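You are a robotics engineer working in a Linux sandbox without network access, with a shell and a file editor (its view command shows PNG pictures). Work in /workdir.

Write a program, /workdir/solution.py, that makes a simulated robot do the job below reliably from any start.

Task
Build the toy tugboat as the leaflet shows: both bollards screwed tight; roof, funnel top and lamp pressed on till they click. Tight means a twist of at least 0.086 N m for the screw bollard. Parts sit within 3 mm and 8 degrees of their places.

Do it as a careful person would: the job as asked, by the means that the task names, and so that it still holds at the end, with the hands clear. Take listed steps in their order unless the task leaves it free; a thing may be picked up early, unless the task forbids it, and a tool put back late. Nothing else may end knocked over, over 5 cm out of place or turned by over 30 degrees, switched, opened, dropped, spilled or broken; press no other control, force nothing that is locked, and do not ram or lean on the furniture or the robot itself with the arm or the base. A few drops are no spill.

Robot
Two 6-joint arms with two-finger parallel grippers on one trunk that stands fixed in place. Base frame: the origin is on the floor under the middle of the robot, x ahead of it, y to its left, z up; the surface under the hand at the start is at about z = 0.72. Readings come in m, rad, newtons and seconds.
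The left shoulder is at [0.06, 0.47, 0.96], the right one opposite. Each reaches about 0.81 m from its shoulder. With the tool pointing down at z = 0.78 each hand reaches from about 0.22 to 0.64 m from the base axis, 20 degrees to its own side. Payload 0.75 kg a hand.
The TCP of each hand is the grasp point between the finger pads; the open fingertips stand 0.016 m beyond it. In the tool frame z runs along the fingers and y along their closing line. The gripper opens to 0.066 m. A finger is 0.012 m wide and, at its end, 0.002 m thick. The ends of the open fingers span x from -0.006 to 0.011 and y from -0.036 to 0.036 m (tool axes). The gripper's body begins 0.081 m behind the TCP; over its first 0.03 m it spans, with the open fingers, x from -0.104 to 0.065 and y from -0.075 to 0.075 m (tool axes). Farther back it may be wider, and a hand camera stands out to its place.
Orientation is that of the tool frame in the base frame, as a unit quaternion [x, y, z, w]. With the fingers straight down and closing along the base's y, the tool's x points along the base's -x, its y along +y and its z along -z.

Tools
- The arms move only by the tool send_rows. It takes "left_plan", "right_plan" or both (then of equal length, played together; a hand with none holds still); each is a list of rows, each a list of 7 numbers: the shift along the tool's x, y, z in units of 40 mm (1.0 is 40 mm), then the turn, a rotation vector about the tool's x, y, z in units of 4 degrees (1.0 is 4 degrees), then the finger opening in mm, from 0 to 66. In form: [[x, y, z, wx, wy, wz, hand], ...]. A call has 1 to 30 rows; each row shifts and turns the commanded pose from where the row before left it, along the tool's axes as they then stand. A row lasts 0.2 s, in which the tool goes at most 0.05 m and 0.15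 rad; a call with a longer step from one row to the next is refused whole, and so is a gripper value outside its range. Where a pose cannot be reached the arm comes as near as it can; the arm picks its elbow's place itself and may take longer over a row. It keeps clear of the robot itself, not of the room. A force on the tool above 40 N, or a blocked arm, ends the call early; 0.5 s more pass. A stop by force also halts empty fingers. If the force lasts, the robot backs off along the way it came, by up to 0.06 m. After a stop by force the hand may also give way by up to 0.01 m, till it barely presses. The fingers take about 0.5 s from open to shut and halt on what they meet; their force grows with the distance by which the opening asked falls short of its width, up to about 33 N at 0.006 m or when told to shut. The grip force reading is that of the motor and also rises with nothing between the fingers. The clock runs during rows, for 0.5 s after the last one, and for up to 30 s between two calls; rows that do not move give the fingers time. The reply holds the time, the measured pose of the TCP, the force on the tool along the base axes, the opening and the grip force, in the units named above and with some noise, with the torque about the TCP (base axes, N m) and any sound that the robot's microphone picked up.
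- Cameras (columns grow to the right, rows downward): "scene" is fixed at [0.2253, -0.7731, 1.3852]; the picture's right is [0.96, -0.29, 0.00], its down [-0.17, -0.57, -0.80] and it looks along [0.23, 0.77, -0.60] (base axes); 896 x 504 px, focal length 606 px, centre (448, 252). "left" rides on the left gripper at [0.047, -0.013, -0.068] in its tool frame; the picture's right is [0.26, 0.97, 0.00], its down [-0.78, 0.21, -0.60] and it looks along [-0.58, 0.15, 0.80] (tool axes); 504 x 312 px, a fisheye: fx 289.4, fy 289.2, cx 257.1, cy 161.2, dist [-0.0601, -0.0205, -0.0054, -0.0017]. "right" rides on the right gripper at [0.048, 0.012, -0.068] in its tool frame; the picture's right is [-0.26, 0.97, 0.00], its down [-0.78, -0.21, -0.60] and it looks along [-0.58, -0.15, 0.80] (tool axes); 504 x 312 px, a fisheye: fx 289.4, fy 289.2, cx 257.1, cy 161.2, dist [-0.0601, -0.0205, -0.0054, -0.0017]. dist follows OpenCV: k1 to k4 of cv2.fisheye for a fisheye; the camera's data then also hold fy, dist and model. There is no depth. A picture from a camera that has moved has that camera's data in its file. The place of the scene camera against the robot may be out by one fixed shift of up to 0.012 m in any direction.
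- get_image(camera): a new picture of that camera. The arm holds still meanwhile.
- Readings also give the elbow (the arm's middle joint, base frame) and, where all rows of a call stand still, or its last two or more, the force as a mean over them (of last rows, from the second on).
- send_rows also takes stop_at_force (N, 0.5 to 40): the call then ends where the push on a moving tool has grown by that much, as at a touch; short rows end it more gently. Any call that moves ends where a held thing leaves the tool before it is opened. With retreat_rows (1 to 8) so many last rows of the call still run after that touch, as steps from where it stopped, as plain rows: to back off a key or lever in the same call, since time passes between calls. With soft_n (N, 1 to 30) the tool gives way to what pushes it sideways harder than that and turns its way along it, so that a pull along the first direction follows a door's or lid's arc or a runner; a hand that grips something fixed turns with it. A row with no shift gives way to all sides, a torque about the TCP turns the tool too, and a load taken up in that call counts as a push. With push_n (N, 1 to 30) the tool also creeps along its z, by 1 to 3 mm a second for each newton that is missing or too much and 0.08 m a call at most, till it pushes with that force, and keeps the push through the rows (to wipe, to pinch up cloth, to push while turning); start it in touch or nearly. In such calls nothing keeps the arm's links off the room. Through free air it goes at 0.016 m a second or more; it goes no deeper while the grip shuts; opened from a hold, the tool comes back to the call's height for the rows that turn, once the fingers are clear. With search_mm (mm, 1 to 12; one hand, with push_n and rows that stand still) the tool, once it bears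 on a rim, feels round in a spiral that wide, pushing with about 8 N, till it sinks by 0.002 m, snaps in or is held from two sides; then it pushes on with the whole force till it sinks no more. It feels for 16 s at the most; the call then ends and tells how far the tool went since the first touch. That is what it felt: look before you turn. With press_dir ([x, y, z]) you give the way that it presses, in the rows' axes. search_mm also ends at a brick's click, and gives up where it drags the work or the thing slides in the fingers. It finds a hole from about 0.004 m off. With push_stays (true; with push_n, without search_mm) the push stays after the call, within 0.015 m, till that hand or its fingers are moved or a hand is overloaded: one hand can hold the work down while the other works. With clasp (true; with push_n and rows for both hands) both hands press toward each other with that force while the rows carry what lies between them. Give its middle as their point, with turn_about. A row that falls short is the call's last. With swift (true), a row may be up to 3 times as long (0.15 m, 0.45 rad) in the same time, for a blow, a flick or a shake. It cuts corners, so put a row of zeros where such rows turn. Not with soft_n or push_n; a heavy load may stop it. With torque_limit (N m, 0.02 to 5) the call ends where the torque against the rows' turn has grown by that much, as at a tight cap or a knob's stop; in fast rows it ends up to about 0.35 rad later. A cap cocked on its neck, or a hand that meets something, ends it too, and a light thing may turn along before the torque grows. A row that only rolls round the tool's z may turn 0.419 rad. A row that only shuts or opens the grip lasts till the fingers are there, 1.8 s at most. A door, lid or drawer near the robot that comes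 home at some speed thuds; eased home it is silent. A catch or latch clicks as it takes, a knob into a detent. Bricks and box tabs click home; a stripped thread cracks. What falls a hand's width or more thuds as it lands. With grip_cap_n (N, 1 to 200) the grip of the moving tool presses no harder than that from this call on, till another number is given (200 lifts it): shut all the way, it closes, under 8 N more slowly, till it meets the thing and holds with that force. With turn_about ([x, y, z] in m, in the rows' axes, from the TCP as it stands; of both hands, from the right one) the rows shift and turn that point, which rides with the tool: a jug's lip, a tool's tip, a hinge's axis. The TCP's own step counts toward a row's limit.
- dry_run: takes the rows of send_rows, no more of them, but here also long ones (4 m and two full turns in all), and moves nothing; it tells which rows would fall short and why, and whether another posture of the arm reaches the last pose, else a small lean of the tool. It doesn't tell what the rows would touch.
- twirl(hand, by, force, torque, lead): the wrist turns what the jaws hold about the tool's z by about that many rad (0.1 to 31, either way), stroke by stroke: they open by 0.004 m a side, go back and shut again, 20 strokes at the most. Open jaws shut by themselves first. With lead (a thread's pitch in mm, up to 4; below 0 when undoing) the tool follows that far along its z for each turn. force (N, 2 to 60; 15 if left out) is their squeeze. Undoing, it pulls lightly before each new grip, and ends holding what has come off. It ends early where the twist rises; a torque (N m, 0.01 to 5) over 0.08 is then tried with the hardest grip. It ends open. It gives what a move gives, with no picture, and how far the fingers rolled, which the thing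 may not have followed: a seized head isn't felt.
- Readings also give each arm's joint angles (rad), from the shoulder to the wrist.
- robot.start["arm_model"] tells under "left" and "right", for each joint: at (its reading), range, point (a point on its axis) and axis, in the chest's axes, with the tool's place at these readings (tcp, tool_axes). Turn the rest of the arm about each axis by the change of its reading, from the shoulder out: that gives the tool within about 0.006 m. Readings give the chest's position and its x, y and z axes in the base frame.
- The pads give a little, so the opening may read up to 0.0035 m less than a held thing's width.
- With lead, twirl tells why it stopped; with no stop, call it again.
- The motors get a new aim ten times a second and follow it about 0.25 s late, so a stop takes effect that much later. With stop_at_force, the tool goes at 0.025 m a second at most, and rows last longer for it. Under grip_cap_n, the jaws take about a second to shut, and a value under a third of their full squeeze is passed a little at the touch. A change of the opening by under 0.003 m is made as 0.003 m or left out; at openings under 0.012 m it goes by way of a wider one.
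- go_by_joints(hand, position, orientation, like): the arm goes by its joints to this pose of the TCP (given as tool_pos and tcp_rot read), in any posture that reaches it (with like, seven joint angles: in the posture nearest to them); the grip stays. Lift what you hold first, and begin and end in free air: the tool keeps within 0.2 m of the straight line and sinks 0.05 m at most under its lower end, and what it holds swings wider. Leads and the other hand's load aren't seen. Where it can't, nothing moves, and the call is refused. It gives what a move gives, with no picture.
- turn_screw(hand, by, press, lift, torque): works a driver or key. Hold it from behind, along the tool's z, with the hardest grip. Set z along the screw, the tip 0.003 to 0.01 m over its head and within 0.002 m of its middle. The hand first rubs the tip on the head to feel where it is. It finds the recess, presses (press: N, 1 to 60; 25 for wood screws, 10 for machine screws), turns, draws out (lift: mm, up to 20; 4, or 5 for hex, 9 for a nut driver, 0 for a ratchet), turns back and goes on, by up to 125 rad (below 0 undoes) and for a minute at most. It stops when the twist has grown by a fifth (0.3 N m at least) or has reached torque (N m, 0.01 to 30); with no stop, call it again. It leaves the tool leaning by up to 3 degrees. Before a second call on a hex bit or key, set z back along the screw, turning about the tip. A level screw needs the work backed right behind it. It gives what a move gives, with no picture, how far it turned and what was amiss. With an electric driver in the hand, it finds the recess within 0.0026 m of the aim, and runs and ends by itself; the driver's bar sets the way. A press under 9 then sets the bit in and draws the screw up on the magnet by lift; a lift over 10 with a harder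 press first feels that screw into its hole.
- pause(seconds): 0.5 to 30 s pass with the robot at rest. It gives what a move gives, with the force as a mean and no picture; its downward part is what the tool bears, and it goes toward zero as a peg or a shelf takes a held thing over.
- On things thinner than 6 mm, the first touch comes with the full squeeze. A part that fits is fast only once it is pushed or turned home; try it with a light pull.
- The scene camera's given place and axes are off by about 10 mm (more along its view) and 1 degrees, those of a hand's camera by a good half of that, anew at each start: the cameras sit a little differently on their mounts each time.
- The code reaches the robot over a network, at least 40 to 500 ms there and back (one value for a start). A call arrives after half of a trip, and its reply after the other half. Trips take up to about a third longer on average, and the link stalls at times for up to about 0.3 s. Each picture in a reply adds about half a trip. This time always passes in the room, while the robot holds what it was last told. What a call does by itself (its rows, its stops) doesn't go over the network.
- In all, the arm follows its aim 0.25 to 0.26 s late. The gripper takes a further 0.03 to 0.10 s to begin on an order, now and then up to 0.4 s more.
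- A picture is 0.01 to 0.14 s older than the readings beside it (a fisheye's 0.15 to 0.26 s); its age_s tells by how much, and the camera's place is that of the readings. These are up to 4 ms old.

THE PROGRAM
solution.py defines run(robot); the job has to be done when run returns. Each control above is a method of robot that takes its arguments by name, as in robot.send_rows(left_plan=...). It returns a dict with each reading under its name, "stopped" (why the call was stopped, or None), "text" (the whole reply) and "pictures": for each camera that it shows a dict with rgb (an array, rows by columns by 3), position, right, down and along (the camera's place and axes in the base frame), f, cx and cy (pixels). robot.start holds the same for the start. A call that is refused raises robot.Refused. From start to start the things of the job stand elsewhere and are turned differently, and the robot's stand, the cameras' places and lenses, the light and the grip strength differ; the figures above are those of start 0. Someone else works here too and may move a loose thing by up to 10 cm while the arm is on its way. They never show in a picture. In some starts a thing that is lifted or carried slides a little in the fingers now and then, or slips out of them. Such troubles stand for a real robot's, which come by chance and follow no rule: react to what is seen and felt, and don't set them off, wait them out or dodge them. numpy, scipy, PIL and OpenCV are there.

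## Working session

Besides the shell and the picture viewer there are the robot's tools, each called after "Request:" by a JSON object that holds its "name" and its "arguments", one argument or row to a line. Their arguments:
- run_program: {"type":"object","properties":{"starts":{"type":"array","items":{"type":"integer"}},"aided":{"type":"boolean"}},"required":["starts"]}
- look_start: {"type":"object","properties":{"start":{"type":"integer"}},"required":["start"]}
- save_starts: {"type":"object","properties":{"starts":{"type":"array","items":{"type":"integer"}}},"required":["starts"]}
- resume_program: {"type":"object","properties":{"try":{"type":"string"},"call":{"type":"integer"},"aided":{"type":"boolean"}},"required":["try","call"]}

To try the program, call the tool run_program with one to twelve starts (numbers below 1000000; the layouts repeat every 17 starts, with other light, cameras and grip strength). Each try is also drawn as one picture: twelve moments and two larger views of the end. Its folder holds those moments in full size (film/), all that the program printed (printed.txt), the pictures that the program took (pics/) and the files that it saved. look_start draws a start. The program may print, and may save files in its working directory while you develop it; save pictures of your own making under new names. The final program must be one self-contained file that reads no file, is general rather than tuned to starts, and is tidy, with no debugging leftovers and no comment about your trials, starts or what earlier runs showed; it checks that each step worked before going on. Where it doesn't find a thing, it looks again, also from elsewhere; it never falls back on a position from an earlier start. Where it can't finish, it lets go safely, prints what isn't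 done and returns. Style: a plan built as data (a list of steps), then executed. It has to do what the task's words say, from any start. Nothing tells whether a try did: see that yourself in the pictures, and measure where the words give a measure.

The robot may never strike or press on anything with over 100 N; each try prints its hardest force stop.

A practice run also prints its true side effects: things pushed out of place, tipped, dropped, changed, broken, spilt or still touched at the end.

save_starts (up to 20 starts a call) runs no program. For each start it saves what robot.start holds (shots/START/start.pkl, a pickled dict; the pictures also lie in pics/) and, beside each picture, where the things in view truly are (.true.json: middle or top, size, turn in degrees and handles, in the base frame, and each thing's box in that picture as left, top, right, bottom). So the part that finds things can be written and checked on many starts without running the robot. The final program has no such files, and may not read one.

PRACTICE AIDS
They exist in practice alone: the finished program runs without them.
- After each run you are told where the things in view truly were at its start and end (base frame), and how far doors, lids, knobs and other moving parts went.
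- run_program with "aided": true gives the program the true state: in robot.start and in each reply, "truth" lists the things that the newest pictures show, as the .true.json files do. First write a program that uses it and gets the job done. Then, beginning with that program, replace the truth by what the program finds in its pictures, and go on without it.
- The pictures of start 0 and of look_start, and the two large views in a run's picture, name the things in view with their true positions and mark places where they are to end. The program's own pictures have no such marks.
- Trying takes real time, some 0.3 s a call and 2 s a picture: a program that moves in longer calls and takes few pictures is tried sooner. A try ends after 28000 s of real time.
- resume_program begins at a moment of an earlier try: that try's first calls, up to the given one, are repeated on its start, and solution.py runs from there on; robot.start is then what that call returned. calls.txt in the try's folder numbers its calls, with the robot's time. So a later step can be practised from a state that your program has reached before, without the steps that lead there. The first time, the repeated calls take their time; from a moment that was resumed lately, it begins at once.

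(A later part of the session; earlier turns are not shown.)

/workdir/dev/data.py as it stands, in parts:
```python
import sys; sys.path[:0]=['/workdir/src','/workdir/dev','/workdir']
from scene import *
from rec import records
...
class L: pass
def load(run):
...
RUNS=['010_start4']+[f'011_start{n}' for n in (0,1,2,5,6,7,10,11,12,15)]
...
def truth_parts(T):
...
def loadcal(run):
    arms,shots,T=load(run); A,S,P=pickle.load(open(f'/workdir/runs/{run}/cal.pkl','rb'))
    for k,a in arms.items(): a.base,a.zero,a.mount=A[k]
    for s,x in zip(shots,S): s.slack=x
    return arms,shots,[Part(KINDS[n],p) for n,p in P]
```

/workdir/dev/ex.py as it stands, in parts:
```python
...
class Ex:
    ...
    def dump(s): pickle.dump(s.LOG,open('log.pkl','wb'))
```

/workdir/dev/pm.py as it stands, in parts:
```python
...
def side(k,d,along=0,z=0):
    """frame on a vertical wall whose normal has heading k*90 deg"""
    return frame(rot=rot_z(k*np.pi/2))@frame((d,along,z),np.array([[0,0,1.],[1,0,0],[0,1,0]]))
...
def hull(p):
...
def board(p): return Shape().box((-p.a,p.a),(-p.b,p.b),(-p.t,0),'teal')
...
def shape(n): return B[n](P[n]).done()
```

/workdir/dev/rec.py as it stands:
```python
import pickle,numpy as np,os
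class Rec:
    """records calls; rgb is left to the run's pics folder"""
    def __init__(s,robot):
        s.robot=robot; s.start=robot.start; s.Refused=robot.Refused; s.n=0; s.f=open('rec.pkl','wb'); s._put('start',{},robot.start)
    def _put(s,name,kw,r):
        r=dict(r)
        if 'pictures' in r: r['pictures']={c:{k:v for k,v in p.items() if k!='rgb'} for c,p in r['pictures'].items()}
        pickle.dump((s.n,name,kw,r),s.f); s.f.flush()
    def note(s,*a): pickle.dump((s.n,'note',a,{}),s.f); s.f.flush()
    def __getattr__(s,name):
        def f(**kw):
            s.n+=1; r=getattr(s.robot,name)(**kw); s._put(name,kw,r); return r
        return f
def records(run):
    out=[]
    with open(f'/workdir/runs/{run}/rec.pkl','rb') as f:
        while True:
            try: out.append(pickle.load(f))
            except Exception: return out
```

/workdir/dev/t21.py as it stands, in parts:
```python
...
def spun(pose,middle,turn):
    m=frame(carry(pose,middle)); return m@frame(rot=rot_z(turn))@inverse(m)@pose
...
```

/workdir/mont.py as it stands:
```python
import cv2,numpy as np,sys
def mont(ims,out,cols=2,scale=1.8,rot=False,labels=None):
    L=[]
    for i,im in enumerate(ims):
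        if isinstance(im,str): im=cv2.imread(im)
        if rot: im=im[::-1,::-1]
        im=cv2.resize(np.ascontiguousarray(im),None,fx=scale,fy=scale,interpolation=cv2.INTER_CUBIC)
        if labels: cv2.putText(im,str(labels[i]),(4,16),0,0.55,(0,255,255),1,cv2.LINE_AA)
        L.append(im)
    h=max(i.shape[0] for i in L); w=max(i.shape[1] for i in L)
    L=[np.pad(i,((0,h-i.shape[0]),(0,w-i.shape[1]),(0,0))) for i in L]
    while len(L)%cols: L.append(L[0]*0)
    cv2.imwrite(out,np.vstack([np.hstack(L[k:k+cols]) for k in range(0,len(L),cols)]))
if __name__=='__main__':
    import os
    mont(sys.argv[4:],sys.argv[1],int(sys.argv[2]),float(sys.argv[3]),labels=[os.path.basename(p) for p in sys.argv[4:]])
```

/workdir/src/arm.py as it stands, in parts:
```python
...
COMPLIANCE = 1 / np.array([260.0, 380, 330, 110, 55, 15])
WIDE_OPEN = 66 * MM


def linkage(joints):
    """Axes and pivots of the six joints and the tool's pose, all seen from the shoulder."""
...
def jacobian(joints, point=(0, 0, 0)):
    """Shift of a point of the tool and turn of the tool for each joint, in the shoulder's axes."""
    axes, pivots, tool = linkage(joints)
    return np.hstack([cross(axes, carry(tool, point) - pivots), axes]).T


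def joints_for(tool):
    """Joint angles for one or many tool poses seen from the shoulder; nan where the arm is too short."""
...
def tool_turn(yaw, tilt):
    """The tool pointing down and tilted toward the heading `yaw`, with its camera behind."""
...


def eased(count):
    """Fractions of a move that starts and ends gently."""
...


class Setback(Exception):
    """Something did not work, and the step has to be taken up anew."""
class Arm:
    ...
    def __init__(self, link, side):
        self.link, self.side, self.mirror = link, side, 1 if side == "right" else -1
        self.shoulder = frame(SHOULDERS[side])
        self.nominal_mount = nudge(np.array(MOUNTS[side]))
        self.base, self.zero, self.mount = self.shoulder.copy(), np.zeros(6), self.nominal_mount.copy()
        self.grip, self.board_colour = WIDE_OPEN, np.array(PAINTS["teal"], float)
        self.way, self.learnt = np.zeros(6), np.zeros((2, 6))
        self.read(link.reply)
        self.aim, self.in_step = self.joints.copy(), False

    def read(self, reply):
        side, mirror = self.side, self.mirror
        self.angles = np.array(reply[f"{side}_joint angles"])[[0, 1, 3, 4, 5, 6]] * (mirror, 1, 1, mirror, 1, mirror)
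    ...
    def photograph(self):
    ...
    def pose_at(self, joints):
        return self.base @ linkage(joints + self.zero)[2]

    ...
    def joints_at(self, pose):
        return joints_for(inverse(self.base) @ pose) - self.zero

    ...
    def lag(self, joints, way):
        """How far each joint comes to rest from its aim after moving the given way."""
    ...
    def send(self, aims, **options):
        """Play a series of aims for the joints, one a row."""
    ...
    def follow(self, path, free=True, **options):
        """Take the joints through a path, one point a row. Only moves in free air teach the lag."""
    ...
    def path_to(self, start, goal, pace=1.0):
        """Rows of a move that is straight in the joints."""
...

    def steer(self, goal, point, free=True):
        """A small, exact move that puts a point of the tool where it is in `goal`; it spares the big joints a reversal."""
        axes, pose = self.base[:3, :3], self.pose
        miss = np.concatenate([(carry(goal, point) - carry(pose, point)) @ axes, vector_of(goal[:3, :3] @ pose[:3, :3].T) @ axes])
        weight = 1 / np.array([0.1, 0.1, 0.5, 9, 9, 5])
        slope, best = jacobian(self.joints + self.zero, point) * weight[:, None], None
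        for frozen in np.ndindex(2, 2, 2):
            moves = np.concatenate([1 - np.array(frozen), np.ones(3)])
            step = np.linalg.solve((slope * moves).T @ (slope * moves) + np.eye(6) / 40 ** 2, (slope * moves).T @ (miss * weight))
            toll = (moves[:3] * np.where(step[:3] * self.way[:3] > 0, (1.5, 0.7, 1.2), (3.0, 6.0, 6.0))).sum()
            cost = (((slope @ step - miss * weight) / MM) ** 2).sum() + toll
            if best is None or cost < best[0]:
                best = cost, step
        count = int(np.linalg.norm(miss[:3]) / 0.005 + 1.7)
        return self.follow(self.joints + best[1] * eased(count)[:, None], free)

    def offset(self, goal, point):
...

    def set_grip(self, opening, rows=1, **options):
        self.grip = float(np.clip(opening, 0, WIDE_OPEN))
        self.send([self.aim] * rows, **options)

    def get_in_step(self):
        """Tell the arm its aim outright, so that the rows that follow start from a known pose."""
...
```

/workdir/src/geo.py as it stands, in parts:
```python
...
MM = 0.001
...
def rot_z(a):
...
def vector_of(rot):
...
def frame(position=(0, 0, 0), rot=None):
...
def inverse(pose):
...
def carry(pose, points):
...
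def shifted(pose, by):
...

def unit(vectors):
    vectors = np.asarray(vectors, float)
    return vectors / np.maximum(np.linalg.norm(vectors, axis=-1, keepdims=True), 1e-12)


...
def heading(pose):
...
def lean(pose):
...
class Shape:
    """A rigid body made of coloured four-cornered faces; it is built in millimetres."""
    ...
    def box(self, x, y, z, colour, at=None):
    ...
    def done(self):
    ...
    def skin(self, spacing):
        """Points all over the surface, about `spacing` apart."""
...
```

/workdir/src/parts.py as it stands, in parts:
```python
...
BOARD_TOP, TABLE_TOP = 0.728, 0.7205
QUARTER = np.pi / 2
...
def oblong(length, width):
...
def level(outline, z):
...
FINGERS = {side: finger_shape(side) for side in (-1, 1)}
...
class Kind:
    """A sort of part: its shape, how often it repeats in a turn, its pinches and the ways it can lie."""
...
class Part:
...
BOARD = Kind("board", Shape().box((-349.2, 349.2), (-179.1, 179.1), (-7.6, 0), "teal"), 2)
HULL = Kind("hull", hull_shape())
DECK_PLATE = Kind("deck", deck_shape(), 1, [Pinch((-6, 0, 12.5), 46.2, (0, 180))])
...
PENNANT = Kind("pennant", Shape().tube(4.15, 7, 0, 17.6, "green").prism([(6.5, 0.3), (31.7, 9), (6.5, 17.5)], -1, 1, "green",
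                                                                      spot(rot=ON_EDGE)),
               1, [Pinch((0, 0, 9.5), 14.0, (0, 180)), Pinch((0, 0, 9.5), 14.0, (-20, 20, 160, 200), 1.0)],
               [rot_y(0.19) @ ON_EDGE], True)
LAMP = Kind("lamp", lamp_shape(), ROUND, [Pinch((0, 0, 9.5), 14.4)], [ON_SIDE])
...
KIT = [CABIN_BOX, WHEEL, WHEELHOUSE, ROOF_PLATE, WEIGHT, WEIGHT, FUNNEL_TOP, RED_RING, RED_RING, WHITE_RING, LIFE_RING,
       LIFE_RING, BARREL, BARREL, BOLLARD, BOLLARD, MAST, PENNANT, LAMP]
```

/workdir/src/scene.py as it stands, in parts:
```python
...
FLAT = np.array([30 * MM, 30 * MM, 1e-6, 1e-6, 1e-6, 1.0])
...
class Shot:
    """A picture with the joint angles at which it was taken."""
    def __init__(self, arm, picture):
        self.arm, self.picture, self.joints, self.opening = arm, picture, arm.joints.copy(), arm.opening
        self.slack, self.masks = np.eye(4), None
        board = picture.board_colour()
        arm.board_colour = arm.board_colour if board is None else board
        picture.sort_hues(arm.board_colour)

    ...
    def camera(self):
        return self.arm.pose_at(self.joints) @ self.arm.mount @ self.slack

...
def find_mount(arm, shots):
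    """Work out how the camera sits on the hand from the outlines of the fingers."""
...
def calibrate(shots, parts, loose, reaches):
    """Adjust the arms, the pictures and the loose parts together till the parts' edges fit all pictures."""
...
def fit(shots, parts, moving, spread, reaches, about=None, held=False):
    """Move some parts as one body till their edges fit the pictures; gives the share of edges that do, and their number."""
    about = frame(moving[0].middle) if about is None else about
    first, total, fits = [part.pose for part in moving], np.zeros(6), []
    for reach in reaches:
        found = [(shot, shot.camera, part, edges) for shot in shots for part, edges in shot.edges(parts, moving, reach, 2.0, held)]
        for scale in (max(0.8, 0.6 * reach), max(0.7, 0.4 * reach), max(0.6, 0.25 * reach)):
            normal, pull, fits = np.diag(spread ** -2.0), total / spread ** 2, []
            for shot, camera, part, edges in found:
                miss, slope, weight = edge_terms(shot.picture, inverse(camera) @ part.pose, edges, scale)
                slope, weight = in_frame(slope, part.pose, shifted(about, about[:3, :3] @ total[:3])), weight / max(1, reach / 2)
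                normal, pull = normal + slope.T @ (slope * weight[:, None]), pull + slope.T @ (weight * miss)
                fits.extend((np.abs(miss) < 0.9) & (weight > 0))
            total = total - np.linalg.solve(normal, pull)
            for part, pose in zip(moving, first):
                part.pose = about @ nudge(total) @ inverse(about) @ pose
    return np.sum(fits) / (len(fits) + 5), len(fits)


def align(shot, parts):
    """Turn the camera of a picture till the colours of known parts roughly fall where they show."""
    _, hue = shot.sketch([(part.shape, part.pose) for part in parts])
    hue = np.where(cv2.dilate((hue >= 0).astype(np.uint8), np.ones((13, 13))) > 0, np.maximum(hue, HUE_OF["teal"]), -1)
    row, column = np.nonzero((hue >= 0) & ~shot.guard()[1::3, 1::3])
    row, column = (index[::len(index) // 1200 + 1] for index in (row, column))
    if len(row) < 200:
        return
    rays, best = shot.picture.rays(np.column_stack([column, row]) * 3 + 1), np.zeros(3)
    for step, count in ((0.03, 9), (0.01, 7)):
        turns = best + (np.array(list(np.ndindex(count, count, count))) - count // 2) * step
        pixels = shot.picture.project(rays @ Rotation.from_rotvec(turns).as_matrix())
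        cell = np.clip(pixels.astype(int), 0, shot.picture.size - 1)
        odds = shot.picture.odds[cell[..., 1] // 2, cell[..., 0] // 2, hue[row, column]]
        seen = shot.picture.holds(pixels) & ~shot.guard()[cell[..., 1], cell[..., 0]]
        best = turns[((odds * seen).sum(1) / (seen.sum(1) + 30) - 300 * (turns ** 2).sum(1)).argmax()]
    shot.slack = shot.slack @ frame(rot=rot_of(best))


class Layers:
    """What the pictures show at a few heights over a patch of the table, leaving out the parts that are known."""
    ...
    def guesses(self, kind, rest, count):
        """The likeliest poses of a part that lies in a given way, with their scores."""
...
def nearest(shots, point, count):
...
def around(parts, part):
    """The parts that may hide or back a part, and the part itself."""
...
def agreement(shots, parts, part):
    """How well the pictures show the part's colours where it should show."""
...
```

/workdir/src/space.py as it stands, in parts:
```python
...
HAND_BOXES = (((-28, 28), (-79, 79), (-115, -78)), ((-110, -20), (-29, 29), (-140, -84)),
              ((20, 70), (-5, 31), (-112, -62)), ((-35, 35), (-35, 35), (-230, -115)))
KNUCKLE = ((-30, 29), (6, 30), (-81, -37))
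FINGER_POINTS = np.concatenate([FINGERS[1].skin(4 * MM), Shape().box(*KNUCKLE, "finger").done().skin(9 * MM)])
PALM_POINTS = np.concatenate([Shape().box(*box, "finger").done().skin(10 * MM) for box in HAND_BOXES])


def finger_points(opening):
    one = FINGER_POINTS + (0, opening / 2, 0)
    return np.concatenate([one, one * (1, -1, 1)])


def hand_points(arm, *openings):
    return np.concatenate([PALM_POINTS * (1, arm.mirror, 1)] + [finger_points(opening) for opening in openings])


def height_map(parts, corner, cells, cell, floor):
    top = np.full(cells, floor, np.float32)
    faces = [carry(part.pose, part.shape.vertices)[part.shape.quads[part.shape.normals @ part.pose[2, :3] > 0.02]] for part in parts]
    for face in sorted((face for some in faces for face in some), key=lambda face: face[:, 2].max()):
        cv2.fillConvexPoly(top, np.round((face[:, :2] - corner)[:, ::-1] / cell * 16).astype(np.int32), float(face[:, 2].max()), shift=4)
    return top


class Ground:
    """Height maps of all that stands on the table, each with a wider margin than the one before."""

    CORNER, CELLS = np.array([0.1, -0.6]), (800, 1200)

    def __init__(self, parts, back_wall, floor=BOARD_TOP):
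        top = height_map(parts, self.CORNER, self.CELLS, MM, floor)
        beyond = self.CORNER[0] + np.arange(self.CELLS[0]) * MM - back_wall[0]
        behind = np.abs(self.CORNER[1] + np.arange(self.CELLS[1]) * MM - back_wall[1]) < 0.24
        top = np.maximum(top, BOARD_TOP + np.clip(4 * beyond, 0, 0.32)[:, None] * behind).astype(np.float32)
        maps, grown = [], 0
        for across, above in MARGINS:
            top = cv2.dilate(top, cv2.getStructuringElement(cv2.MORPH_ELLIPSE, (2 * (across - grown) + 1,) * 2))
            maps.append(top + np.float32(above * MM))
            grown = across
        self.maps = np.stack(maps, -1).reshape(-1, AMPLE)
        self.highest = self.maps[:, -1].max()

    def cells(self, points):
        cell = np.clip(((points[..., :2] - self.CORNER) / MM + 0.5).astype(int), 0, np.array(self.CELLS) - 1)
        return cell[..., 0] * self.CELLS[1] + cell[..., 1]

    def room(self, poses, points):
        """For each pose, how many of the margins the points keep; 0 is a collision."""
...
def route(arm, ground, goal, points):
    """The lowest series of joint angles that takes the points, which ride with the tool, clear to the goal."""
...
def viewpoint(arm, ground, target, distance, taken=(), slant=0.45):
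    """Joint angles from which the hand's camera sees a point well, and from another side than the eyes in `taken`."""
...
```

View /workdir/v/a.png

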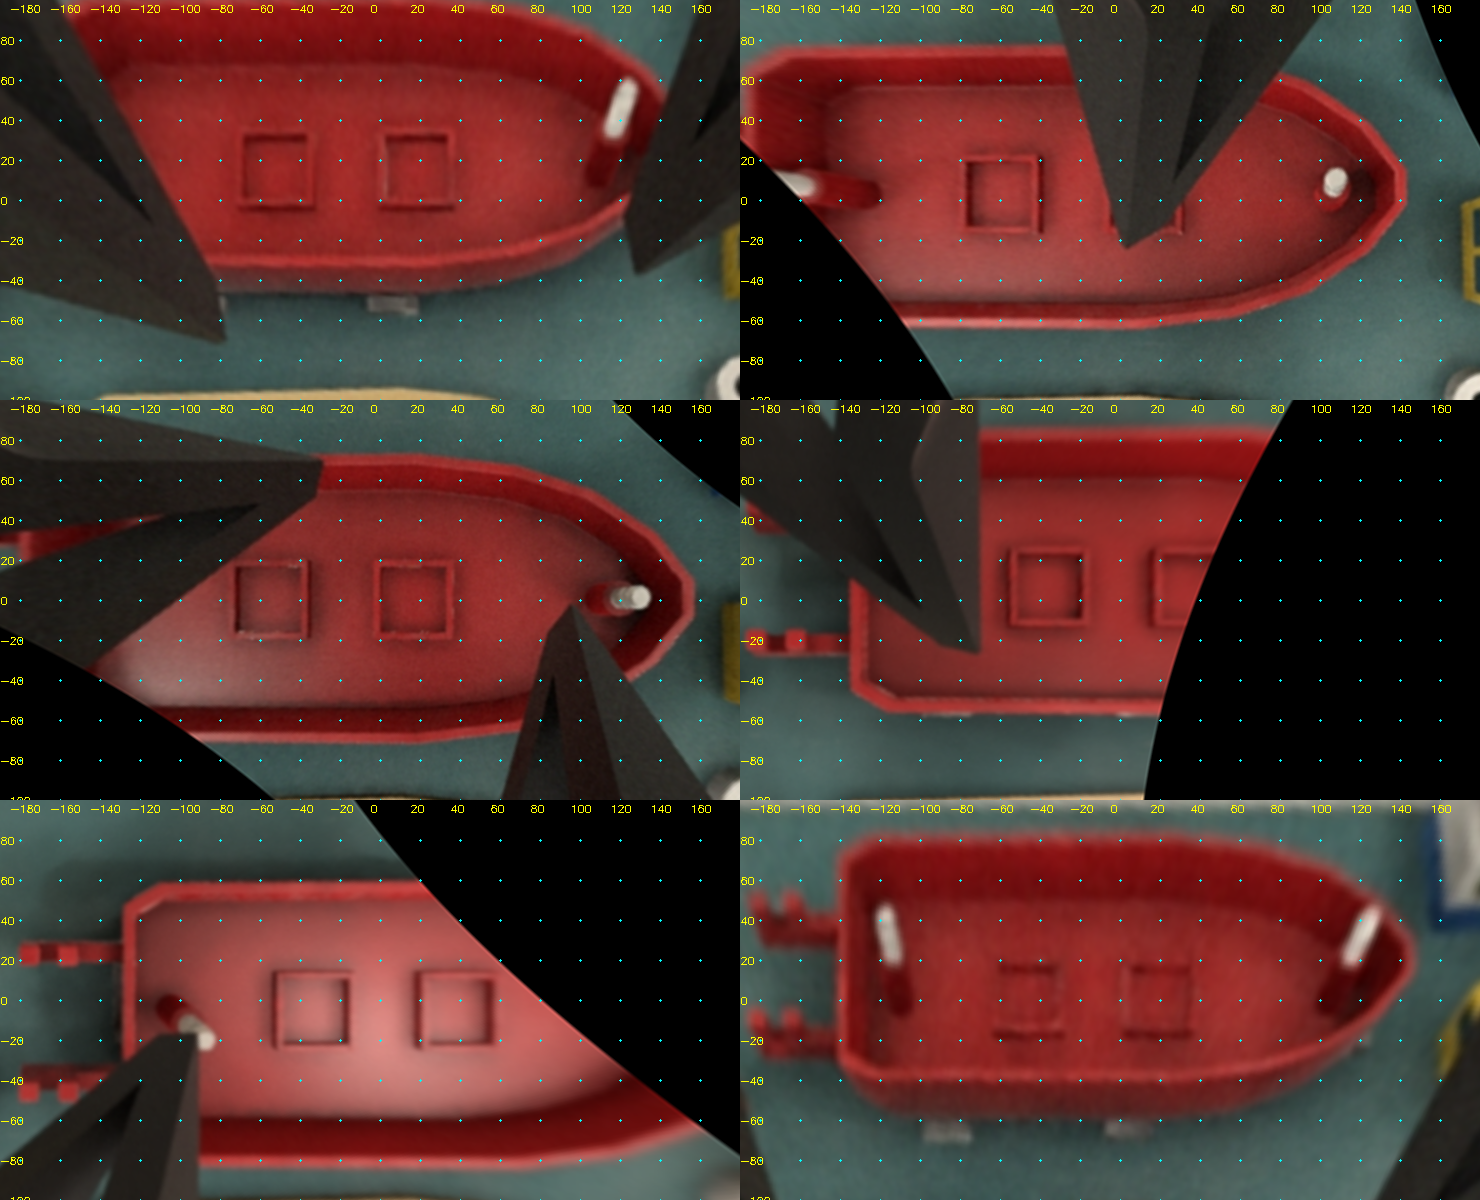

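View /workdir/v/b.png

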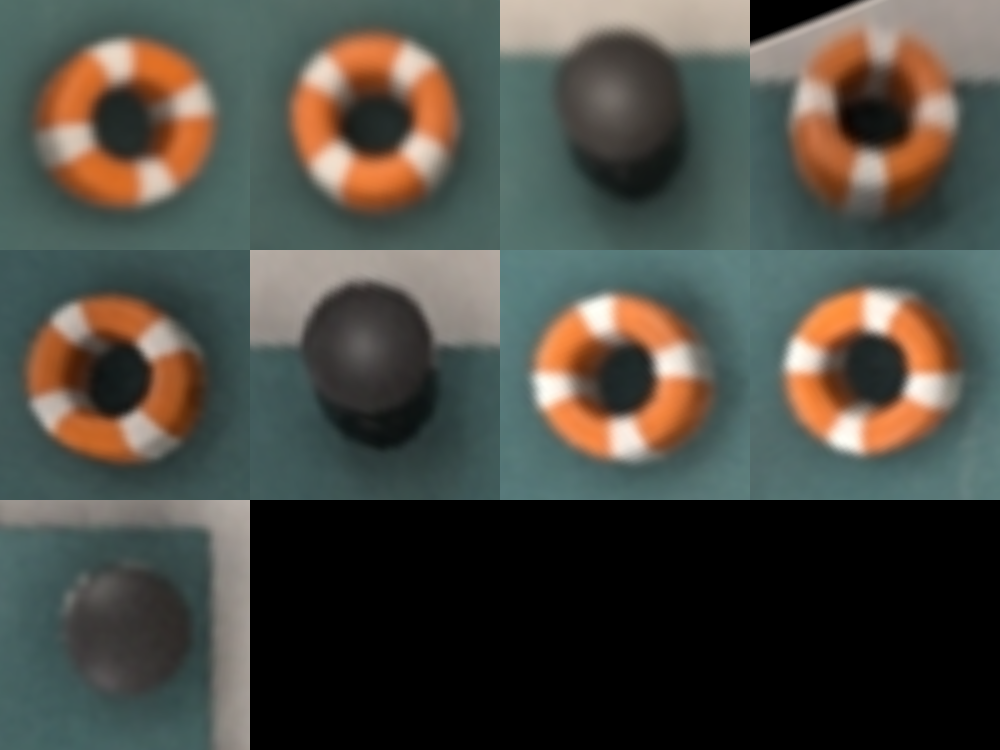

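```bash
cd /workdir/src; python3 - <<'EOF'
import re
s=open('arm.py').read()
s=s.replace("""        self.base, self.zero, self.mount = self.shoulder.copy(), np.zeros(6), self.nominal_mount.copy()
""","""        self.base, self.zero, self.mount, self.trim = self.shoulder.copy(), np.zeros(6), self.nominal_mount.copy(), np.eye(4)
""")
s=s.replace("return self.base @ linkage(joints + self.zero)[2]","return self.trim @ self.base @ linkage(joints + self.zero)[2]")
s=s.replace("return joints_for(inverse(self.base) @ pose) - self.zero","return joints_for(inverse(self.trim @ self.base) @ pose) - self.zero")
a=s.index("    def steer(self"); b=s.index("    def set_grip")
s=s[:a]+'''    def offset(self, goal, marks):
        """How far some points of the tool are from where they are in `goal`: sideways at most, and upward on average."""
        miss = carry(self.pose, marks) - carry(goal, marks)
        return np.hypot(miss[:, 0], miss[:, 1]).max(), miss[:, 2].mean()

    def steer(self, goal, marks, drop=0.0, **options):
        """A small, exact move that brings the marks over their places in `goal` and lowers them by `drop`.

        The big joints only go on the way they last went; the wrist, whose friction is small, does the rest."""
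        axes, pose, joints = (self.trim @ self.base)[:3, :3], self.pose, self.joints + self.zero
        slopes = [np.kron(np.eye(2), axes) @ jacobian(joints, mark) for mark in marks]
        across, upward = 1 / np.sqrt(len(marks)), 0.4 if drop else 0.03
        slope = np.vstack([across * each[:2] for each in slopes] + [upward * np.mean(slopes, 0)[2], 0.012 * slopes[0][3:]])
        miss = np.concatenate([across * (carry(goal, marks) - carry(pose, marks))[:, :2].ravel(), [-upward * drop],
                               0.012 * vector_of(goal[:3, :3] @ pose[:3, :3].T)])
        options_tried = []
        for moves in np.ndindex(2, 2, 2, 2, 2, 2):
            some = slope * moves
            step = np.linalg.solve(some.T @ some + 1e-5 * np.eye(6), some.T @ miss)
            toll = np.where(step * self.way > 0, GOING_ON, TURNING_BACK) @ moves
            options_tried.append((np.linalg.norm(slope @ step - miss) ** 2 + toll * MM ** 2, step))
        step = min(options_tried, key=lambda option: option[0])[1]
        way = np.where(step == 0, self.way, np.sign(step))
        start = self.aim + 0.9 * (self.lag(self.joints, self.way) - self.lag(self.joints, way))
        self.way = way
        return self.send(start + step * eased(int(abs(drop) / 0.004 + 1.9))[:, None], **options)

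    def settle(self, goal, marks, across=0.25 * MM, tries=5):
        """Steer sideways until the marks are as near as asked to over their places."""
        for _ in range(tries):
            if self.offset(goal, marks)[0] < across:
                break
            self.steer(goal, marks)
        return self.offset(goal, marks)[0]

'''+s[b:]
s=s.replace("WIDE_OPEN = 66 * MM\n","GOING_ON, TURNING_BACK = np.array([0.3, 0.06, 0.1, 0.005, 0.005, 0.005]), np.array([6.0, 9, 9, 0.02, 0.02, 0.03])\nWIDE_OPEN = 66 * MM\n")
open('arm.py','w').write(s)

s=open('space.py').read()
a=s.index("KNUCKLE ="); b=s.index("def height_map")
s=s[:a]+'''KNUCKLE = ((-30, 29), (6, 30), (-81, -37))
FINGER_POINTS, KNUCKLE_POINTS = FINGERS[1].skin(3 * MM), Shape().box(*KNUCKLE, "finger").done().skin(9 * MM)
FINGER_POINTS = FINGER_POINTS[FINGER_POINTS[:, 2] > -0.04]
PALM_POINTS = np.concatenate([Shape().box(*box, "finger").done().skin(10 * MM) for box in HAND_BOXES])


def paired(points, opening):
    one = points + (0, opening / 2, 0)
    return np.concatenate([one, one * (1, -1, 1)])


def palm_points(arm, opening):
    return np.concatenate([PALM_POINTS * (1, arm.mirror, 1), paired(KNUCKLE_POINTS, opening)])


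def hand_points(arm, opening):
    return np.concatenate([palm_points(arm, opening), paired(FINGER_POINTS, opening)])


'''+s[b:]
a=s.index("    CORNER, CELLS"); b=s.index("        maps, grown")
s=s[:a]+'''    def __init__(self, parts, back_wall=(1, 0), floor=TABLE_TOP, corner=(0.1, -0.6), size=(800, 1200)):
        self.corner, self.size = np.array(corner), np.array(size)
        top = height_map(parts, self.corner, size, MM, floor)
        beyond = corner[0] + np.arange(size[0]) * MM - back_wall[0]
        behind = np.abs(corner[1] + np.arange(size[1]) * MM - back_wall[1]) < 0.24
        top = np.maximum(top, floor + np.clip(4 * beyond, 0, 0.33)[:, None] * behind).astype(np.float32)
'''+s[b:]
s=s.replace("        self.highest = self.maps[:, -1].max()\n","")
s=s.replace("""        cell = np.clip(((points[..., :2] - self.CORNER) / MM + 0.5).astype(int), 0, np.array(self.CELLS) - 1)
        return cell[..., 0] * self.CELLS[1] + cell[..., 1]""","""        cell = np.clip(((points[..., :2] - self.corner) / MM + 0.5).astype(int), 0, self.size - 1)
        return cell[..., 0] * self.size[1] + cell[..., 1]""")
open('space.py','w').write(s)

s=open('scene.py').read()
s=s.replace("""        self.slack, self.masks = np.eye(4), None
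""","""        self.slack, self.masks = np.eye(4), None
        self.slack = inverse(self.camera) @ arm.trim @ self.camera
""")
s=s.replace("return self.arm.pose_at(self.joints) @ self.arm.mount @ self.slack","return self.arm.base @ linkage(self.joints + self.arm.zero)[2] @ self.arm.mount @ self.slack")
s=s.replace("""            normal, pull, fits = np.diag(spread ** -2.0), total / spread ** 2, []
            for shot, camera, part, edges in found:""","""            normal, pull, fits = np.diag(spread ** -2.0), total / spread ** 2, []
            doubt = max(1, reach / 2) * max(1, sum(len(entry[3].depth) for entry in found) / 300)
            for shot, camera, part, edges in found:""")
s=s.replace("weight / max(1, reach / 2)\n","weight / doubt\n")
s=s.replace('''def align(shot, parts):''','''def register(shot, parts, known, spread, reaches):
    """Move the camera of a picture till the edges of the known parts fit it."""
    poses, camera = [part.pose for part in known], shot.camera
    quality = fit([shot], parts, known, spread, reaches, camera)
    shot.slack = shot.slack @ inverse(camera) @ poses[0] @ inverse(known[0].pose) @ camera
    for part, pose in zip(known, poses):
        part.pose = pose
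    return quality


def align(shot, parts):''')
open('scene.py','w').write(s)

s=open('geo.py').read()
s=s.replace('''def unit(vectors):''','''def spun(pose, angle, about):
    """A pose turned about the upright line through a point."""
    return frame(about, rot_z(angle)) @ shifted(pose, -about)


def unit(vectors):''')
open('geo.py','w').write(s)
EOF
cat > bench.py <<'EOF'
from scene import *
# ---------------------------------------------------------------- what stands on the table

ROUGH = np.array([30 * MM, 30 * MM, 10 * MM, 0.04, 0.04, 0.3])
NEARBY = FLAT * (0.2, 0.2, 1, 1, 1, 0.3)
DRIFT = np.array([1.2 * MM] * 3 + [0.006] * 3)
OVERVIEWS = ((0.29, -5, 66), (0.33, 5, 30), (0.33, 5, 10), (0.38, 14, 66))
SURVEY = ((-0.1, 0.05), (0.07, 0.07), (0.04, 0.25), (-0.15, 0.25))
BOARD_IN_HULL = frame((-0.018, -0.06, 0))
UNKNOWN = Part(Kind("unknown", Shape().box((0, 800), (-600, 600), (0, 90), "table")), frame((0.1, 0, BOARD_TOP)))
SURE = 0.7


def overlap(one, other):
    """Whether the middle of either part lies within the other."""
    inside = [carry(inverse(a.pose), b.middle) for a, b in ((one, other), (other, one))]
    return any(((point > part.shape.low - 2 * MM) & (point < part.shape.high + 2 * MM)).all()
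               for point, part in zip(inside, (one, other)) if part.shape.radius < 0.1)


def suspects(layers, shots, known, kind, rest, count):
    """Places where a part of this kind may lie in this way, each with its merit."""
    on_end = abs(kind.rests[rest][2, 2]) > 0.9
    turns = (0, np.pi) if kind.repeats == 1 or not on_end else (0, QUARTER) if kind.repeats == 2 else (0,)
    for score, pose in layers.guesses(kind, rest, count):
        for turn in turns if score > 0.1 else ():
            part = Part(kind, spun(pose, turn, carry(pose, kind.shape.middle)))
            near, company = nearest(shots, part.middle, 5), around(known, part)
            yield fit(near, company, [part], NEARBY, (8, 5, 3, 2))[0] + 0.5 * agreement(near, company, part), part


class Bench:
    """All that is known of the things on the table, and the moves that serve to look at them."""

    def __init__(self, link):
        self.arms, self.parts, self.missing = link.arms, [], list(KIT)
        self.hull = self.board = None
        self.shots = []

    @property
    def boat(self):
        return [part for part in self.parts if part.fitted]

    def ground(self, *without, wary=False):
        """The free space; a wary one also keeps above anything that has not been found."""
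        wall = self.hull.pose[:2, 3] + (0.14, 0) if self.hull else (0.6, 0)
        return Ground([part for part in self.parts if part not in without] + [UNKNOWN] * wary, wall)

    def travel(self, arm, joints, ground, load=np.zeros((0, 3))):
        """Take an arm, with the points of its load, to some joint angles; the other one makes way first."""
        other = self.arms[arm is self.arms[0]]
        if np.abs(other.joints - other.rest).max() > 0.1:
            self.go(other, other.rest, self.ground(wary=bool(self.missing)), load[:0])
        self.go(arm, joints, ground, load)

    def go(self, arm, joints, ground, load):
        if not arm.in_step:
            arm.get_in_step()
        arm.trim = np.eye(4)
        stops = [arm.joints] + route(arm, ground, joints, np.concatenate([hand_points(arm, arm.opening), load]))
        if len(stops) > 1 and not arm.follow(np.concatenate([arm.path_to(a, b) for a, b in zip(stops, stops[1:])])):
            raise Setback(f"the {arm.side} arm was stopped on its way")

    def look(self, arm, *doubtful, spread=DRIFT):
        """Take a picture, and correct the arm's reading by the parts in it that are not in doubt."""
        shot = Shot(arm, arm.photograph())
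        known = [part for part in self.parts if part not in doubtful]
        shot.quality = register(shot, self.parts, known, spread, (8, 4, 2))
        arm.trim = shot.camera @ inverse(arm.mount) @ inverse(arm.pose) @ arm.trim
        return shot

    def visit(self, arm, target, distances):
        """Bring the camera before a spot from several sides in turn."""
        ground, eyes = self.ground(wary=True), []
        for distance in distances:
            joints = viewpoint(arm, ground, target, distance, eyes)
            if joints is not None:
                self.travel(arm, joints, ground)
                eyes.append((arm.pose @ arm.mount)[:3, 3])
                yield

    def overview(self, arm, aside=0.0):
        shots = []
        for x, tilt, opening in OVERVIEWS:
            pose = frame((x, (aside - 0.03) * arm.mirror, 1.04), tool_turn(0, np.radians(tilt)))
            if not shots or np.abs(arm.joints_at(pose) - arm.joints).max() > 0.05:
                self.travel(arm, arm.joints_at(pose), self.ground(wary=True))
            arm.set_grip(opening * MM)
            shots.append(Shot(arm, arm.photograph()))
        return shots

    def find_big(self, kind, shots, layers):
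        """Find the hull or the deck in pictures that do not yet agree with each other."""
        pose, trials = layers.guesses(kind, 0, 1)[0][1], []
        for turn in (0, np.pi):
            parts = [Part(kind, spun(pose, turn, pose[:3, 3])) for _ in shots]
            scores = [np.prod(fit([shot], [part], [part], ROUGH, (20, 14, 10, 6, 3, 2))) for shot, part in zip(shots, parts)]
            trials.append((sum(scores), parts[np.argmax(scores)].pose))
        pose = max(trials, key=lambda trial: trial[0])[1]
        return Part(kind, frame((*pose[:2, 3], BOARD_TOP), rot_z(heading(pose))))

    def get_bearings(self, arm):
        """Calibrate an arm on the hull and the deck, from another place if they do not show well."""
        for aside in (0.0, -0.08, 0.06):
            arm.base, arm.zero = arm.shoulder.copy(), np.zeros(6)
            shots, parts = self.overview(arm, aside), self.parts
            if find_mount(arm, shots) < 0.5:
                continue
            if not parts:
                layers = Layers(shots, [], (0.1, -0.4), (0.75, 0.4), 4 * MM, BOARD_TOP)
                parts = [self.find_big(kind, shots, layers) for kind in (HULL, DECK_PLATE)]
            for shot in shots:
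                align(shot, parts)
            if np.median(calibrate(shots, parts, [] if self.parts else parts, (20, 14, 10, 7, 5, 3))) > 0.45:
                self.parts, self.hull, self.hull.fitted = parts, parts[0], True
                return shots
        raise Setback("the hull and the deck do not show")

    def survey(self):
        """Look the whole table over with both hands, calibrating them on the way, and find the parts."""
        self.parts, self.missing, self.hull, everything = [], list(KIT), None, []
        for arm in self.arms:
            shots = self.get_bearings(arm)
            for count, (ahead, aside) in enumerate(SURVEY):
                for _ in self.visit(arm, self.hull.pose[:3, 3] + (ahead, 0.015 - aside * arm.mirror, 0.01), (0.28, 0.22)):
                    shots.append(Shot(arm, arm.photograph()))
                    if count < 2:
                        align(shots[-1], self.parts)
                        calibrate(shots, self.parts, [], (10, 5))
            everything += shots
        calibrate(everything, self.parts, self.parts, (8, 5, 3))
        self.board = Part(BOARD, self.hull.pose @ BOARD_IN_HULL)
        self.parts.append(self.board)
        middle = self.hull.pose[:2, 3]
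        self.search(everything, middle - (0.3, 0.42), middle + (0.2, 0.45))
        return calibrate(everything, self.parts, self.parts, (5, 3, 2))

    def search(self, shots, low, high):
        """Find missing parts in pictures of a patch of the table: first lying as they mostly do, then in any way."""
        for usual in (True, False):
            if not self.missing:
                break
            layers = Layers(shots, self.parts, low, high, 2 * MM)
            found = [suspect for kind in dict.fromkeys(self.missing) for rest in range(len(kind.rests))
                     if not usual or rest == (kind is LAMP)
                     for suspect in suspects(layers, shots, self.parts, kind, rest, self.missing.count(kind) + 2)]
            for merit, part in sorted(found, key=lambda suspect: -suspect[0]):
                if merit > SURE and part.kind in self.missing and not any(overlap(part, other) for other in self.parts):
                    part.merit = merit
                    self.missing.remove(part.kind)
                    self.parts.append(part)

    def seek(self, spots, reach=0.13):
        """Look for the missing parts round each of some spots in turn, till none is missing."""
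        for spot in spots:
            if not self.missing:
                break
            arm, shots = self.arms[int(spot[1] > 0)], []
            for _ in self.visit(arm, spot, (0.26, 0.22, 0.2)):
                shots.append(self.look(arm))
            self.search(shots, spot[:2] - reach, spot[:2] + reach)

    def lose(self, part):
        self.parts.remove(part)
        self.missing.append(part.kind)
EOF
python3 - <<'EOF'
s=open('/workdir/src/arm.py').read()
s=s.replace("""        self.aim, self.in_step = self.joints.copy(), False

""","""        self.aim, self.in_step = self.joints.copy(), False
        self.rest = self.joints_at(frame((0.33, -0.47 * self.mirror, 1.0), tool_turn(0, 0)))

""")
s=s.replace('''        self.grip = float(np.clip(opening, 0, WIDE_OPEN))
        self.send([self.aim] * rows, **options)''','''        opening = float(np.clip(opening, 0, WIDE_OPEN))
        if opening != self.grip or options:
            self.grip = opening
            self.send([self.aim] * rows, **options)''')
open('/workdir/src/arm.py','w').write(s)
EOF
cd ../dev; sed -i 's/^from scene import \*/from bench import */' data.py; cat > t23.py <<'EOF'
from data import *
import bench
for run in RUNS:
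    arms,shots,T=load(run); t=time.time()
    link=L(); link.arms=list(arms.values()); B=Bench(link)
    its={a:iter([s for s in shots if s.arm is a]) for a in link.arms}
    def overview(arm,aside): return [next(its[arm]) for _ in range(4)]
    def visit(arm,t,d):
        for _ in d: yield
    B.overview=overview; B.visit=visit
    for a in link.arms: a.photograph=lambda:None
    bench.Shot=lambda arm,p: next(its[arm])
    q=B.survey(); TP=truth_parts(T)
    err=np.array([min(((p.pose[:2,3]-t.pose[:2,3]) for p in B.parts if p.kind is t.kind),key=np.linalg.norm,default=np.array([1,1])) for t in TP if t.kind is not PENNANT])/MM
    err-=np.median(err,0)
    print(run[4:],round(time.time()-t),'q',np.median(q).round(2),q.min().round(2),'missing',[k.name for k in B.missing],'err',np.linalg.norm(err,axis=1).max().round(1),[(p.kind.name[:7],round(p.merit,2)) for p in B.parts[3:] if p.merit<0.95])
    pickle.dump(({k:(a.base,a.zero,a.mount) for k,a in arms.items()},[s.slack for s in shots],[(p.kind.name,p.pose) for p in B.parts]),open(f'/workdir/runs/{run}/cal.pkl','wb'))
EOF
python3 t23.py
```

```text
start4 19 q 0.83 0.74 missing [] err 1.1 [('ballast', 0.9), ('ballast', 0.89)]
start0 17 q 0.78 0.66 missing [] err 2.1 [('ballast', 0.7)]
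start1 19 q 0.8 0.73 missing [] err 3.4 [('funnel ', 0.94), ('ballast', 0.92), ('ballast', 0.85)]
start2 17 q 0.79 0.73 missing [] err 1.3 [('funnel ', 0.95), ('ballast', 0.9)]
start5 18 q 0.79 0.74 missing [] err 0.6 [('ballast', 0.89), ('ballast', 0.85)]
start6 20 q 0.82 0.71 missing [] err 1.4 []
start7 19 q 0.8 0.7 missing [] err 4.1 []
start10 19 q 0.83 0.74 missing [] err 3.2 [('ballast', 0.94)]
start11 19 q 0.79 0.68 missing [] err 3.0 [('ballast', 0.94)]
start12 20 q 0.77 0.7 missing [] err 1.4 [('life ri', 0.94), ('ballast', 0.86)]
start15 18 q 0.82 0.69 missing [] err 0.9 [('ballast', 0.88)]
```

```bash
cd /workdir/src; cat > plan.py <<'EOF'
from bench import *
# ---------------------------------------------------------------- choosing grips

TILTS = np.radians([*range(-130, -60, 10), *range(-60, 61, 5), *range(70, 131, 10)])
FINGER_TOLL = np.array([np.inf, 14, 6, 2, 0.7, 0.2, 0])
PALM_TOLL = np.array([np.inf, np.inf, 30, 10, 4, 1, 0])
RELAY_TOLL = 7.0
PICK_GAP, RELEASE_GAP, PICK_RISE = 4 * MM, 2 * MM, 30 * MM


def strain(arm, tools):
    """The toll for holding the tool in some poses; it grows near the ends of the joints' travel."""
    joints = arm.joints_at(tools)
    near = np.stack([(0.75 - joints[..., 2]) / 0.39, (0.7 - joints[..., 4]) / 0.44, (joints[..., 4] - 1.7) / 0.4,
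                     (np.abs(joints[..., 3]) - 1.3) / 1.1, (np.abs(joints[..., 5]) - 2.2) / 0.75], -1)
    toll = 4 * (np.maximum(near, 0) ** 2).sum(-1) + 3 * (1 + tools[..., 2, 2]) + 0.05 * joints[..., 5] ** 2
    return np.where(((joints > JOINT_LOW) & (joints < JOINT_HIGH)).all(-1), toll, np.inf)


class Grips:
    """Ways to hold a part: poses of the tool in the part's frame, each with a width and a toll."""

    def __init__(self, kind, given=None):
        given = given or [(frame(pinch.point, tool_turn(yaw, tilt)) @ frame(-PAD), pinch.width, pinch.toll)
                          for pinch in kind.pinches for yaw in pinch.headings for tilt in TILTS]
        self.kind, self.twins = kind, np.array(kind.twins)
        self.tools, self.widths, self.tolls = map(np.array, zip(*given))

    def possible(self, pose):
        """The pairs of a twin and a grip in which the hand comes from above and keeps clear of the part itself."""
        part = Part(self.kind, frame(rot=pose[:3, :3]))
        tools = part.pose @ self.twins[:, None] @ self.tools
        twin, grip = np.nonzero((tools[..., 2, 2] < -0.2) & (np.abs(tools[..., 2, 1]) < 0.12))
        alone, toll = Ground([part], floor=-1, corner=(-0.17, -0.17), size=(340, 340)), self.tolls[grip].astype(float)
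        for width in np.unique(self.widths[grip]):
            some, opening = self.widths[grip] == width, width + 2 * PICK_GAP
            poses = tools[twin[some], grip[some]]
            palm = np.concatenate([PALM_POINTS, PALM_POINTS * (1, -1, 1), paired(KNUCKLE_POINTS, opening)])
            toll[some] += PALM_TOLL[alone.room(poses, palm)] + np.where(alone.room(poses, paired(FINGER_POINTS, opening)), 0, np.inf)
        keep = np.isfinite(toll)
        return twin[keep], grip[keep], toll[keep]


class Station:
    """A part's pose, with the least toll and the best twin for each arm and grip there."""

    def __init__(self, arms, grips, pose, rise, gap, possible=None):
        self.arms, self.grips, self.pose, self.gap = arms, grips, pose, gap
        self.twin, self.grip, toll = possible or grips.possible(pose)
        self.tools = pose @ grips.twins[self.twin] @ grips.tools[self.grip]
        high = self.tools + frame(UP * rise) - np.eye(4)
        self.tolls = np.array([toll + (strain(arm, self.tools) + strain(arm, high)) / 2 for arm in arms])

    def among(self, ground):
        """Add the toll for coming near other things."""
        for arm, tolls in zip(self.arms, self.tolls):
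            for width in np.unique(self.grips.widths):
                some, opening = np.isfinite(tolls) & (self.grips.widths[self.grip] == width), width + 2 * self.gap
                tolls[some] += FINGER_TOLL[ground.room(self.tools[some], paired(FINGER_POINTS, opening))]
                some &= np.isfinite(tolls)
                tolls[some] += PALM_TOLL[ground.room(self.tools[some], palm_points(arm, opening))]
        return self

    @property
    def least(self):
        least = np.full((len(self.arms), len(self.grips.tools)), np.inf)
        for row, tolls in zip(least, self.tolls):
            np.minimum.at(row, self.grip, tolls)
        return least

    def best_twin(self, arm, grip):
        return self.grips.twins[self.twin[np.where(self.grip == grip, self.tolls[arm], np.inf).argmin()]]


class Move:
    """One carry of a part: by which arm, in which grip, and to which spot on the board if not to its seat."""

    def __init__(self, part, start, end, relay=None, extra=0.0):
        tolls = start.least + end.least
        arm, grip = np.unravel_index(tolls.argmin(), tolls.shape)
        self.part, self.relay, self.toll = part, relay, tolls.min() + extra
        if np.isfinite(self.toll):
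            self.arm, self.width = start.arms[arm], start.grips.widths[grip]
            self.tool = start.best_twin(arm, grip) @ start.grips.tools[grip]


def free_spots(bench, ground, kind, rest):
    """Poses in which a part, lying as in `rest`, can be put down on the board with room around it."""
    on_end = abs(rest[2, 2]) > 0.9
    yaws = np.radians(np.arange(0, 360 / kind.repeats if on_end else 360, 30))
    rest = frame(rot=rest[:3, :3])
    rest = shifted(rest, -UP * carry(rest, kind.shape.vertices)[:, 2].min())
    places = [frame((x, y, 0), rot_z(yaw)) for x in np.arange(-0.28, 0.281, 0.035) for y in np.arange(-0.15, 0.151, 0.03) for yaw in yaws]
    places = np.array(places) @ rest
    corners = np.array(list(np.ndindex(2, 2, 2))) * (kind.shape.high - kind.shape.low) + kind.shape.low
    placed = corners @ places[:, :3, :3].transpose(0, 2, 1) + places[:, None, :3, 3]
    poses = bench.board.pose @ places[(np.abs(placed[..., :2]) < BOARD.shape.high[:2] - 8 * MM).all((1, 2))]
    return poses[ground.room(poses + frame(UP * 0.014) - np.eye(4), kind.shape.skin(7 * MM)) == AMPLE]


def best_spot(bench, ground, grips, arms, rests, toll_of, limit=np.inf):
    """The spot on the board for which `toll_of` its station is least."""
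    stations = []
    for rest in rests:
        possible = grips.possible(rest)
        stations += [Station(arms, grips, pose, PICK_RISE, PICK_GAP, possible) for pose in free_spots(bench, ground, grips.kind, rest)]
    bounds, best = [toll_of(station) for station in stations], (limit, None)
    for index in np.argsort(bounds)[:60]:
        if bounds[index] < best[0] - 0.5:
            best = min(best, (toll_of(stations[index].among(ground)), stations[index]), key=lambda pair: pair[0])
    return best[1]


def plan_move(bench, part, seat, rise):
    """The best next move of a part toward its seat: straight there, or to a spot where it can be gripped anew."""
    grips, ground, arms = Grips(part.kind), bench.ground(part), bench.arms
    start = Station(arms, grips, part.pose, PICK_RISE, PICK_GAP).among(ground)
    end = Station(arms, grips, seat, rise, RELEASE_GAP).among(ground)
    move, first, last = Move(part, start, end), start.least, end.least
    if move.toll > RELAY_TOLL + first.min() + last.min() + 1:
        rests = [part.pose] + [np.eye(4)] * (lean(part.pose) > 0.3)
        for onward in (lambda least: (least + last).min(), lambda least: 50 + least.min(1).sum()):
            spot = best_spot(bench, ground, grips, arms, rests, lambda spot: (spot.least + first).min() + onward(spot.least),
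                             move.toll - RELAY_TOLL)
            if spot is not None:
                return Move(part, start, spot, spot.pose, RELAY_TOLL + onward(spot.least))
    return move
EOF
cat > steps.py <<'EOF'
from plan import *
# ---------------------------------------------------------------- the plan

class Step:
    """A part to be fitted: on which part and where, how deep it goes in, and which of its points have to meet."""

    def __init__(self, name, kind, host, at, depth, fasten=None, marks=((0, 0, 0),), yaw=0.0):
        self.name, self.kind, self.host, self.fasten = name, kind, host, fasten
        self.offset, self.depth, self.marks = frame(np.array(at) * MM, rot_z(yaw)), depth * MM, np.array(marks) * MM


def corners(length, width):
    return level(oblong(length, width), 0)


STEPS = [
    Step("aft ballast weight", WEIGHT, "hull", (POCKETS[0], 0, FLOOR), 4.4, marks=corners(14, 14)),
    Step("fore ballast weight", WEIGHT, "hull", (POCKETS[1], 0, FLOOR), 4.4, marks=corners(14, 14)),
    Step("deck", DECK_PLATE, "hull", (-0.75, 0, RIM), 20.5, marks=[(x, 0, 0) for x in HOLES]),
    Step("aft bollard", BOLLARD, "hull", (STUDS[0], 0, RIM + DECK), 14.6, "screw"),
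    Step("fore bollard", BOLLARD, "hull", (STUDS[1], 0, RIM + DECK), 14.6, "screw"),
    Step("port barrel", BARREL, "deck", (*CUP, DECK), 6.4),
    Step("starboard barrel", BARREL, "deck", (CUP[0], -CUP[1], DECK), 6.4),
    Step("port life ring", LIFE_RING, "deck", (*PEG, DECK), 11.1),
    Step("starboard life ring", LIFE_RING, "deck", (PEG[0], -PEG[1], DECK), 11.1),
    Step("cabin", CABIN_BOX, "deck", (0.15, 0, DECK), 12.6, marks=corners(45, 23)),
    Step("lower red funnel ring", RED_RING, "cabin", (POST, 0, CABIN), 51.5),
    Step("white funnel ring", WHITE_RING, "cabin", (POST, 0, CABIN + RING), 51.5 - RING),
    Step("upper red funnel ring", RED_RING, "cabin", (POST, 0, CABIN + 2 * RING), 51.5 - 2 * RING),
    Step("funnel top", FUNNEL_TOP, "cabin", (POST, 0, CABIN + 3 * RING), 51.5 - 3 * RING, "press"),
    Step("wheelhouse", WHEELHOUSE, "cabin", (26.95, 0, CABIN), 7.2, marks=corners(16, 19)),
    Step("roof", ROOF_PLATE, "wheelhouse", (0, 0, HOUSE), 5.3, "press", corners(18, 21)),
    Step("mast", MAST, "roof", (0, 0, ROOF), 11.7),
    Step("pennant", PENNANT, "mast", (0, 0, 26), 40.7, yaw=np.pi),
    Step("lamp", LAMP, "mast", (0, 0, 57.2), 9.5, "press"),
    Step("paddle wheel", WHEEL, "hull", FORK, 10.2, marks=[(0, y, 0) for y in (-27, 27)]),
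]
EOF
cd ../dev; sed -i 's/^from bench import \*/from steps import */' data.py; cat > t24.py <<'EOF'
from data import *
for run in (RUNS if len(sys.argv)<2 else [r for r in RUNS if r.split('start')[1] in sys.argv[1:]]):
    arms,shots,P=loadcal(run); link=L(); link.arms=list(arms.values()); B=Bench(link); B.parts=P; B.missing=[]; B.hull=P[0]; B.board=P[2]; P[0].fitted=True
    done={'hull':P[0]}; out=[]; t=time.time()
    for st in STEPS:
        seat=done[st.host].pose@st.offset; s=st.name.split()[-1][:5]+':'
        for _ in range(3):
            m=min((plan_move(B,p,seat,st.depth+0.015) for p in B.parts if p.kind is st.kind and not p.fitted),key=lambda m:m.toll)
            if not np.isfinite(m.toll): s+='NONE'; break
            T=m.part.pose@m.tool; s+=f'{m.arm.side[0]}{np.degrees(np.arctan2(-T[2,0],-T[2,2])):.0f}({m.toll:.0f})'+('*' if m.width!=m.part.kind.pinches[0].width else '')
            if m.relay is None: break
            m.part.pose=m.relay
        m.part.pose=seat; m.part.fitted=True; done[st.name]=m.part; out.append(s)
    print(run[4:],B.hull.pose[:2,3],round(time.time()-t),' '.join(out))
EOF
python3 t24.py 0 2 7
```

```text
Traceback (most recent call last):
  File "/workdir/dev/t24.py", line 8, in <module>
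    m=min((plan_move(B,p,seat,st.depth+0.015) for p in B.parts if p.kind is st.kind and not p.fitted),key=lambda m:m.toll)
  File "/workdir/dev/t24.py", line 8, in <genexpr>
    m=min((plan_move(B,p,seat,st.depth+0.015) for p in B.parts if p.kind is st.kind and not p.fitted),key=lambda m:m.toll)
           ~~~~~~~~~^^^^^^^^^^^^^^^^^^^^^^^^^
  File "/workdir/src/plan.py", line 121, in plan_move
    rests = [part.pose] + [np.eye(4)] * (lean(part.pose) > 0.3)
                          ~~~~~~~~~~~~^~~~~~~~~~~~~~~~~~~~~~~~~
TypeError: can't multiply sequence by non-int of type 'numpy.bool'
```

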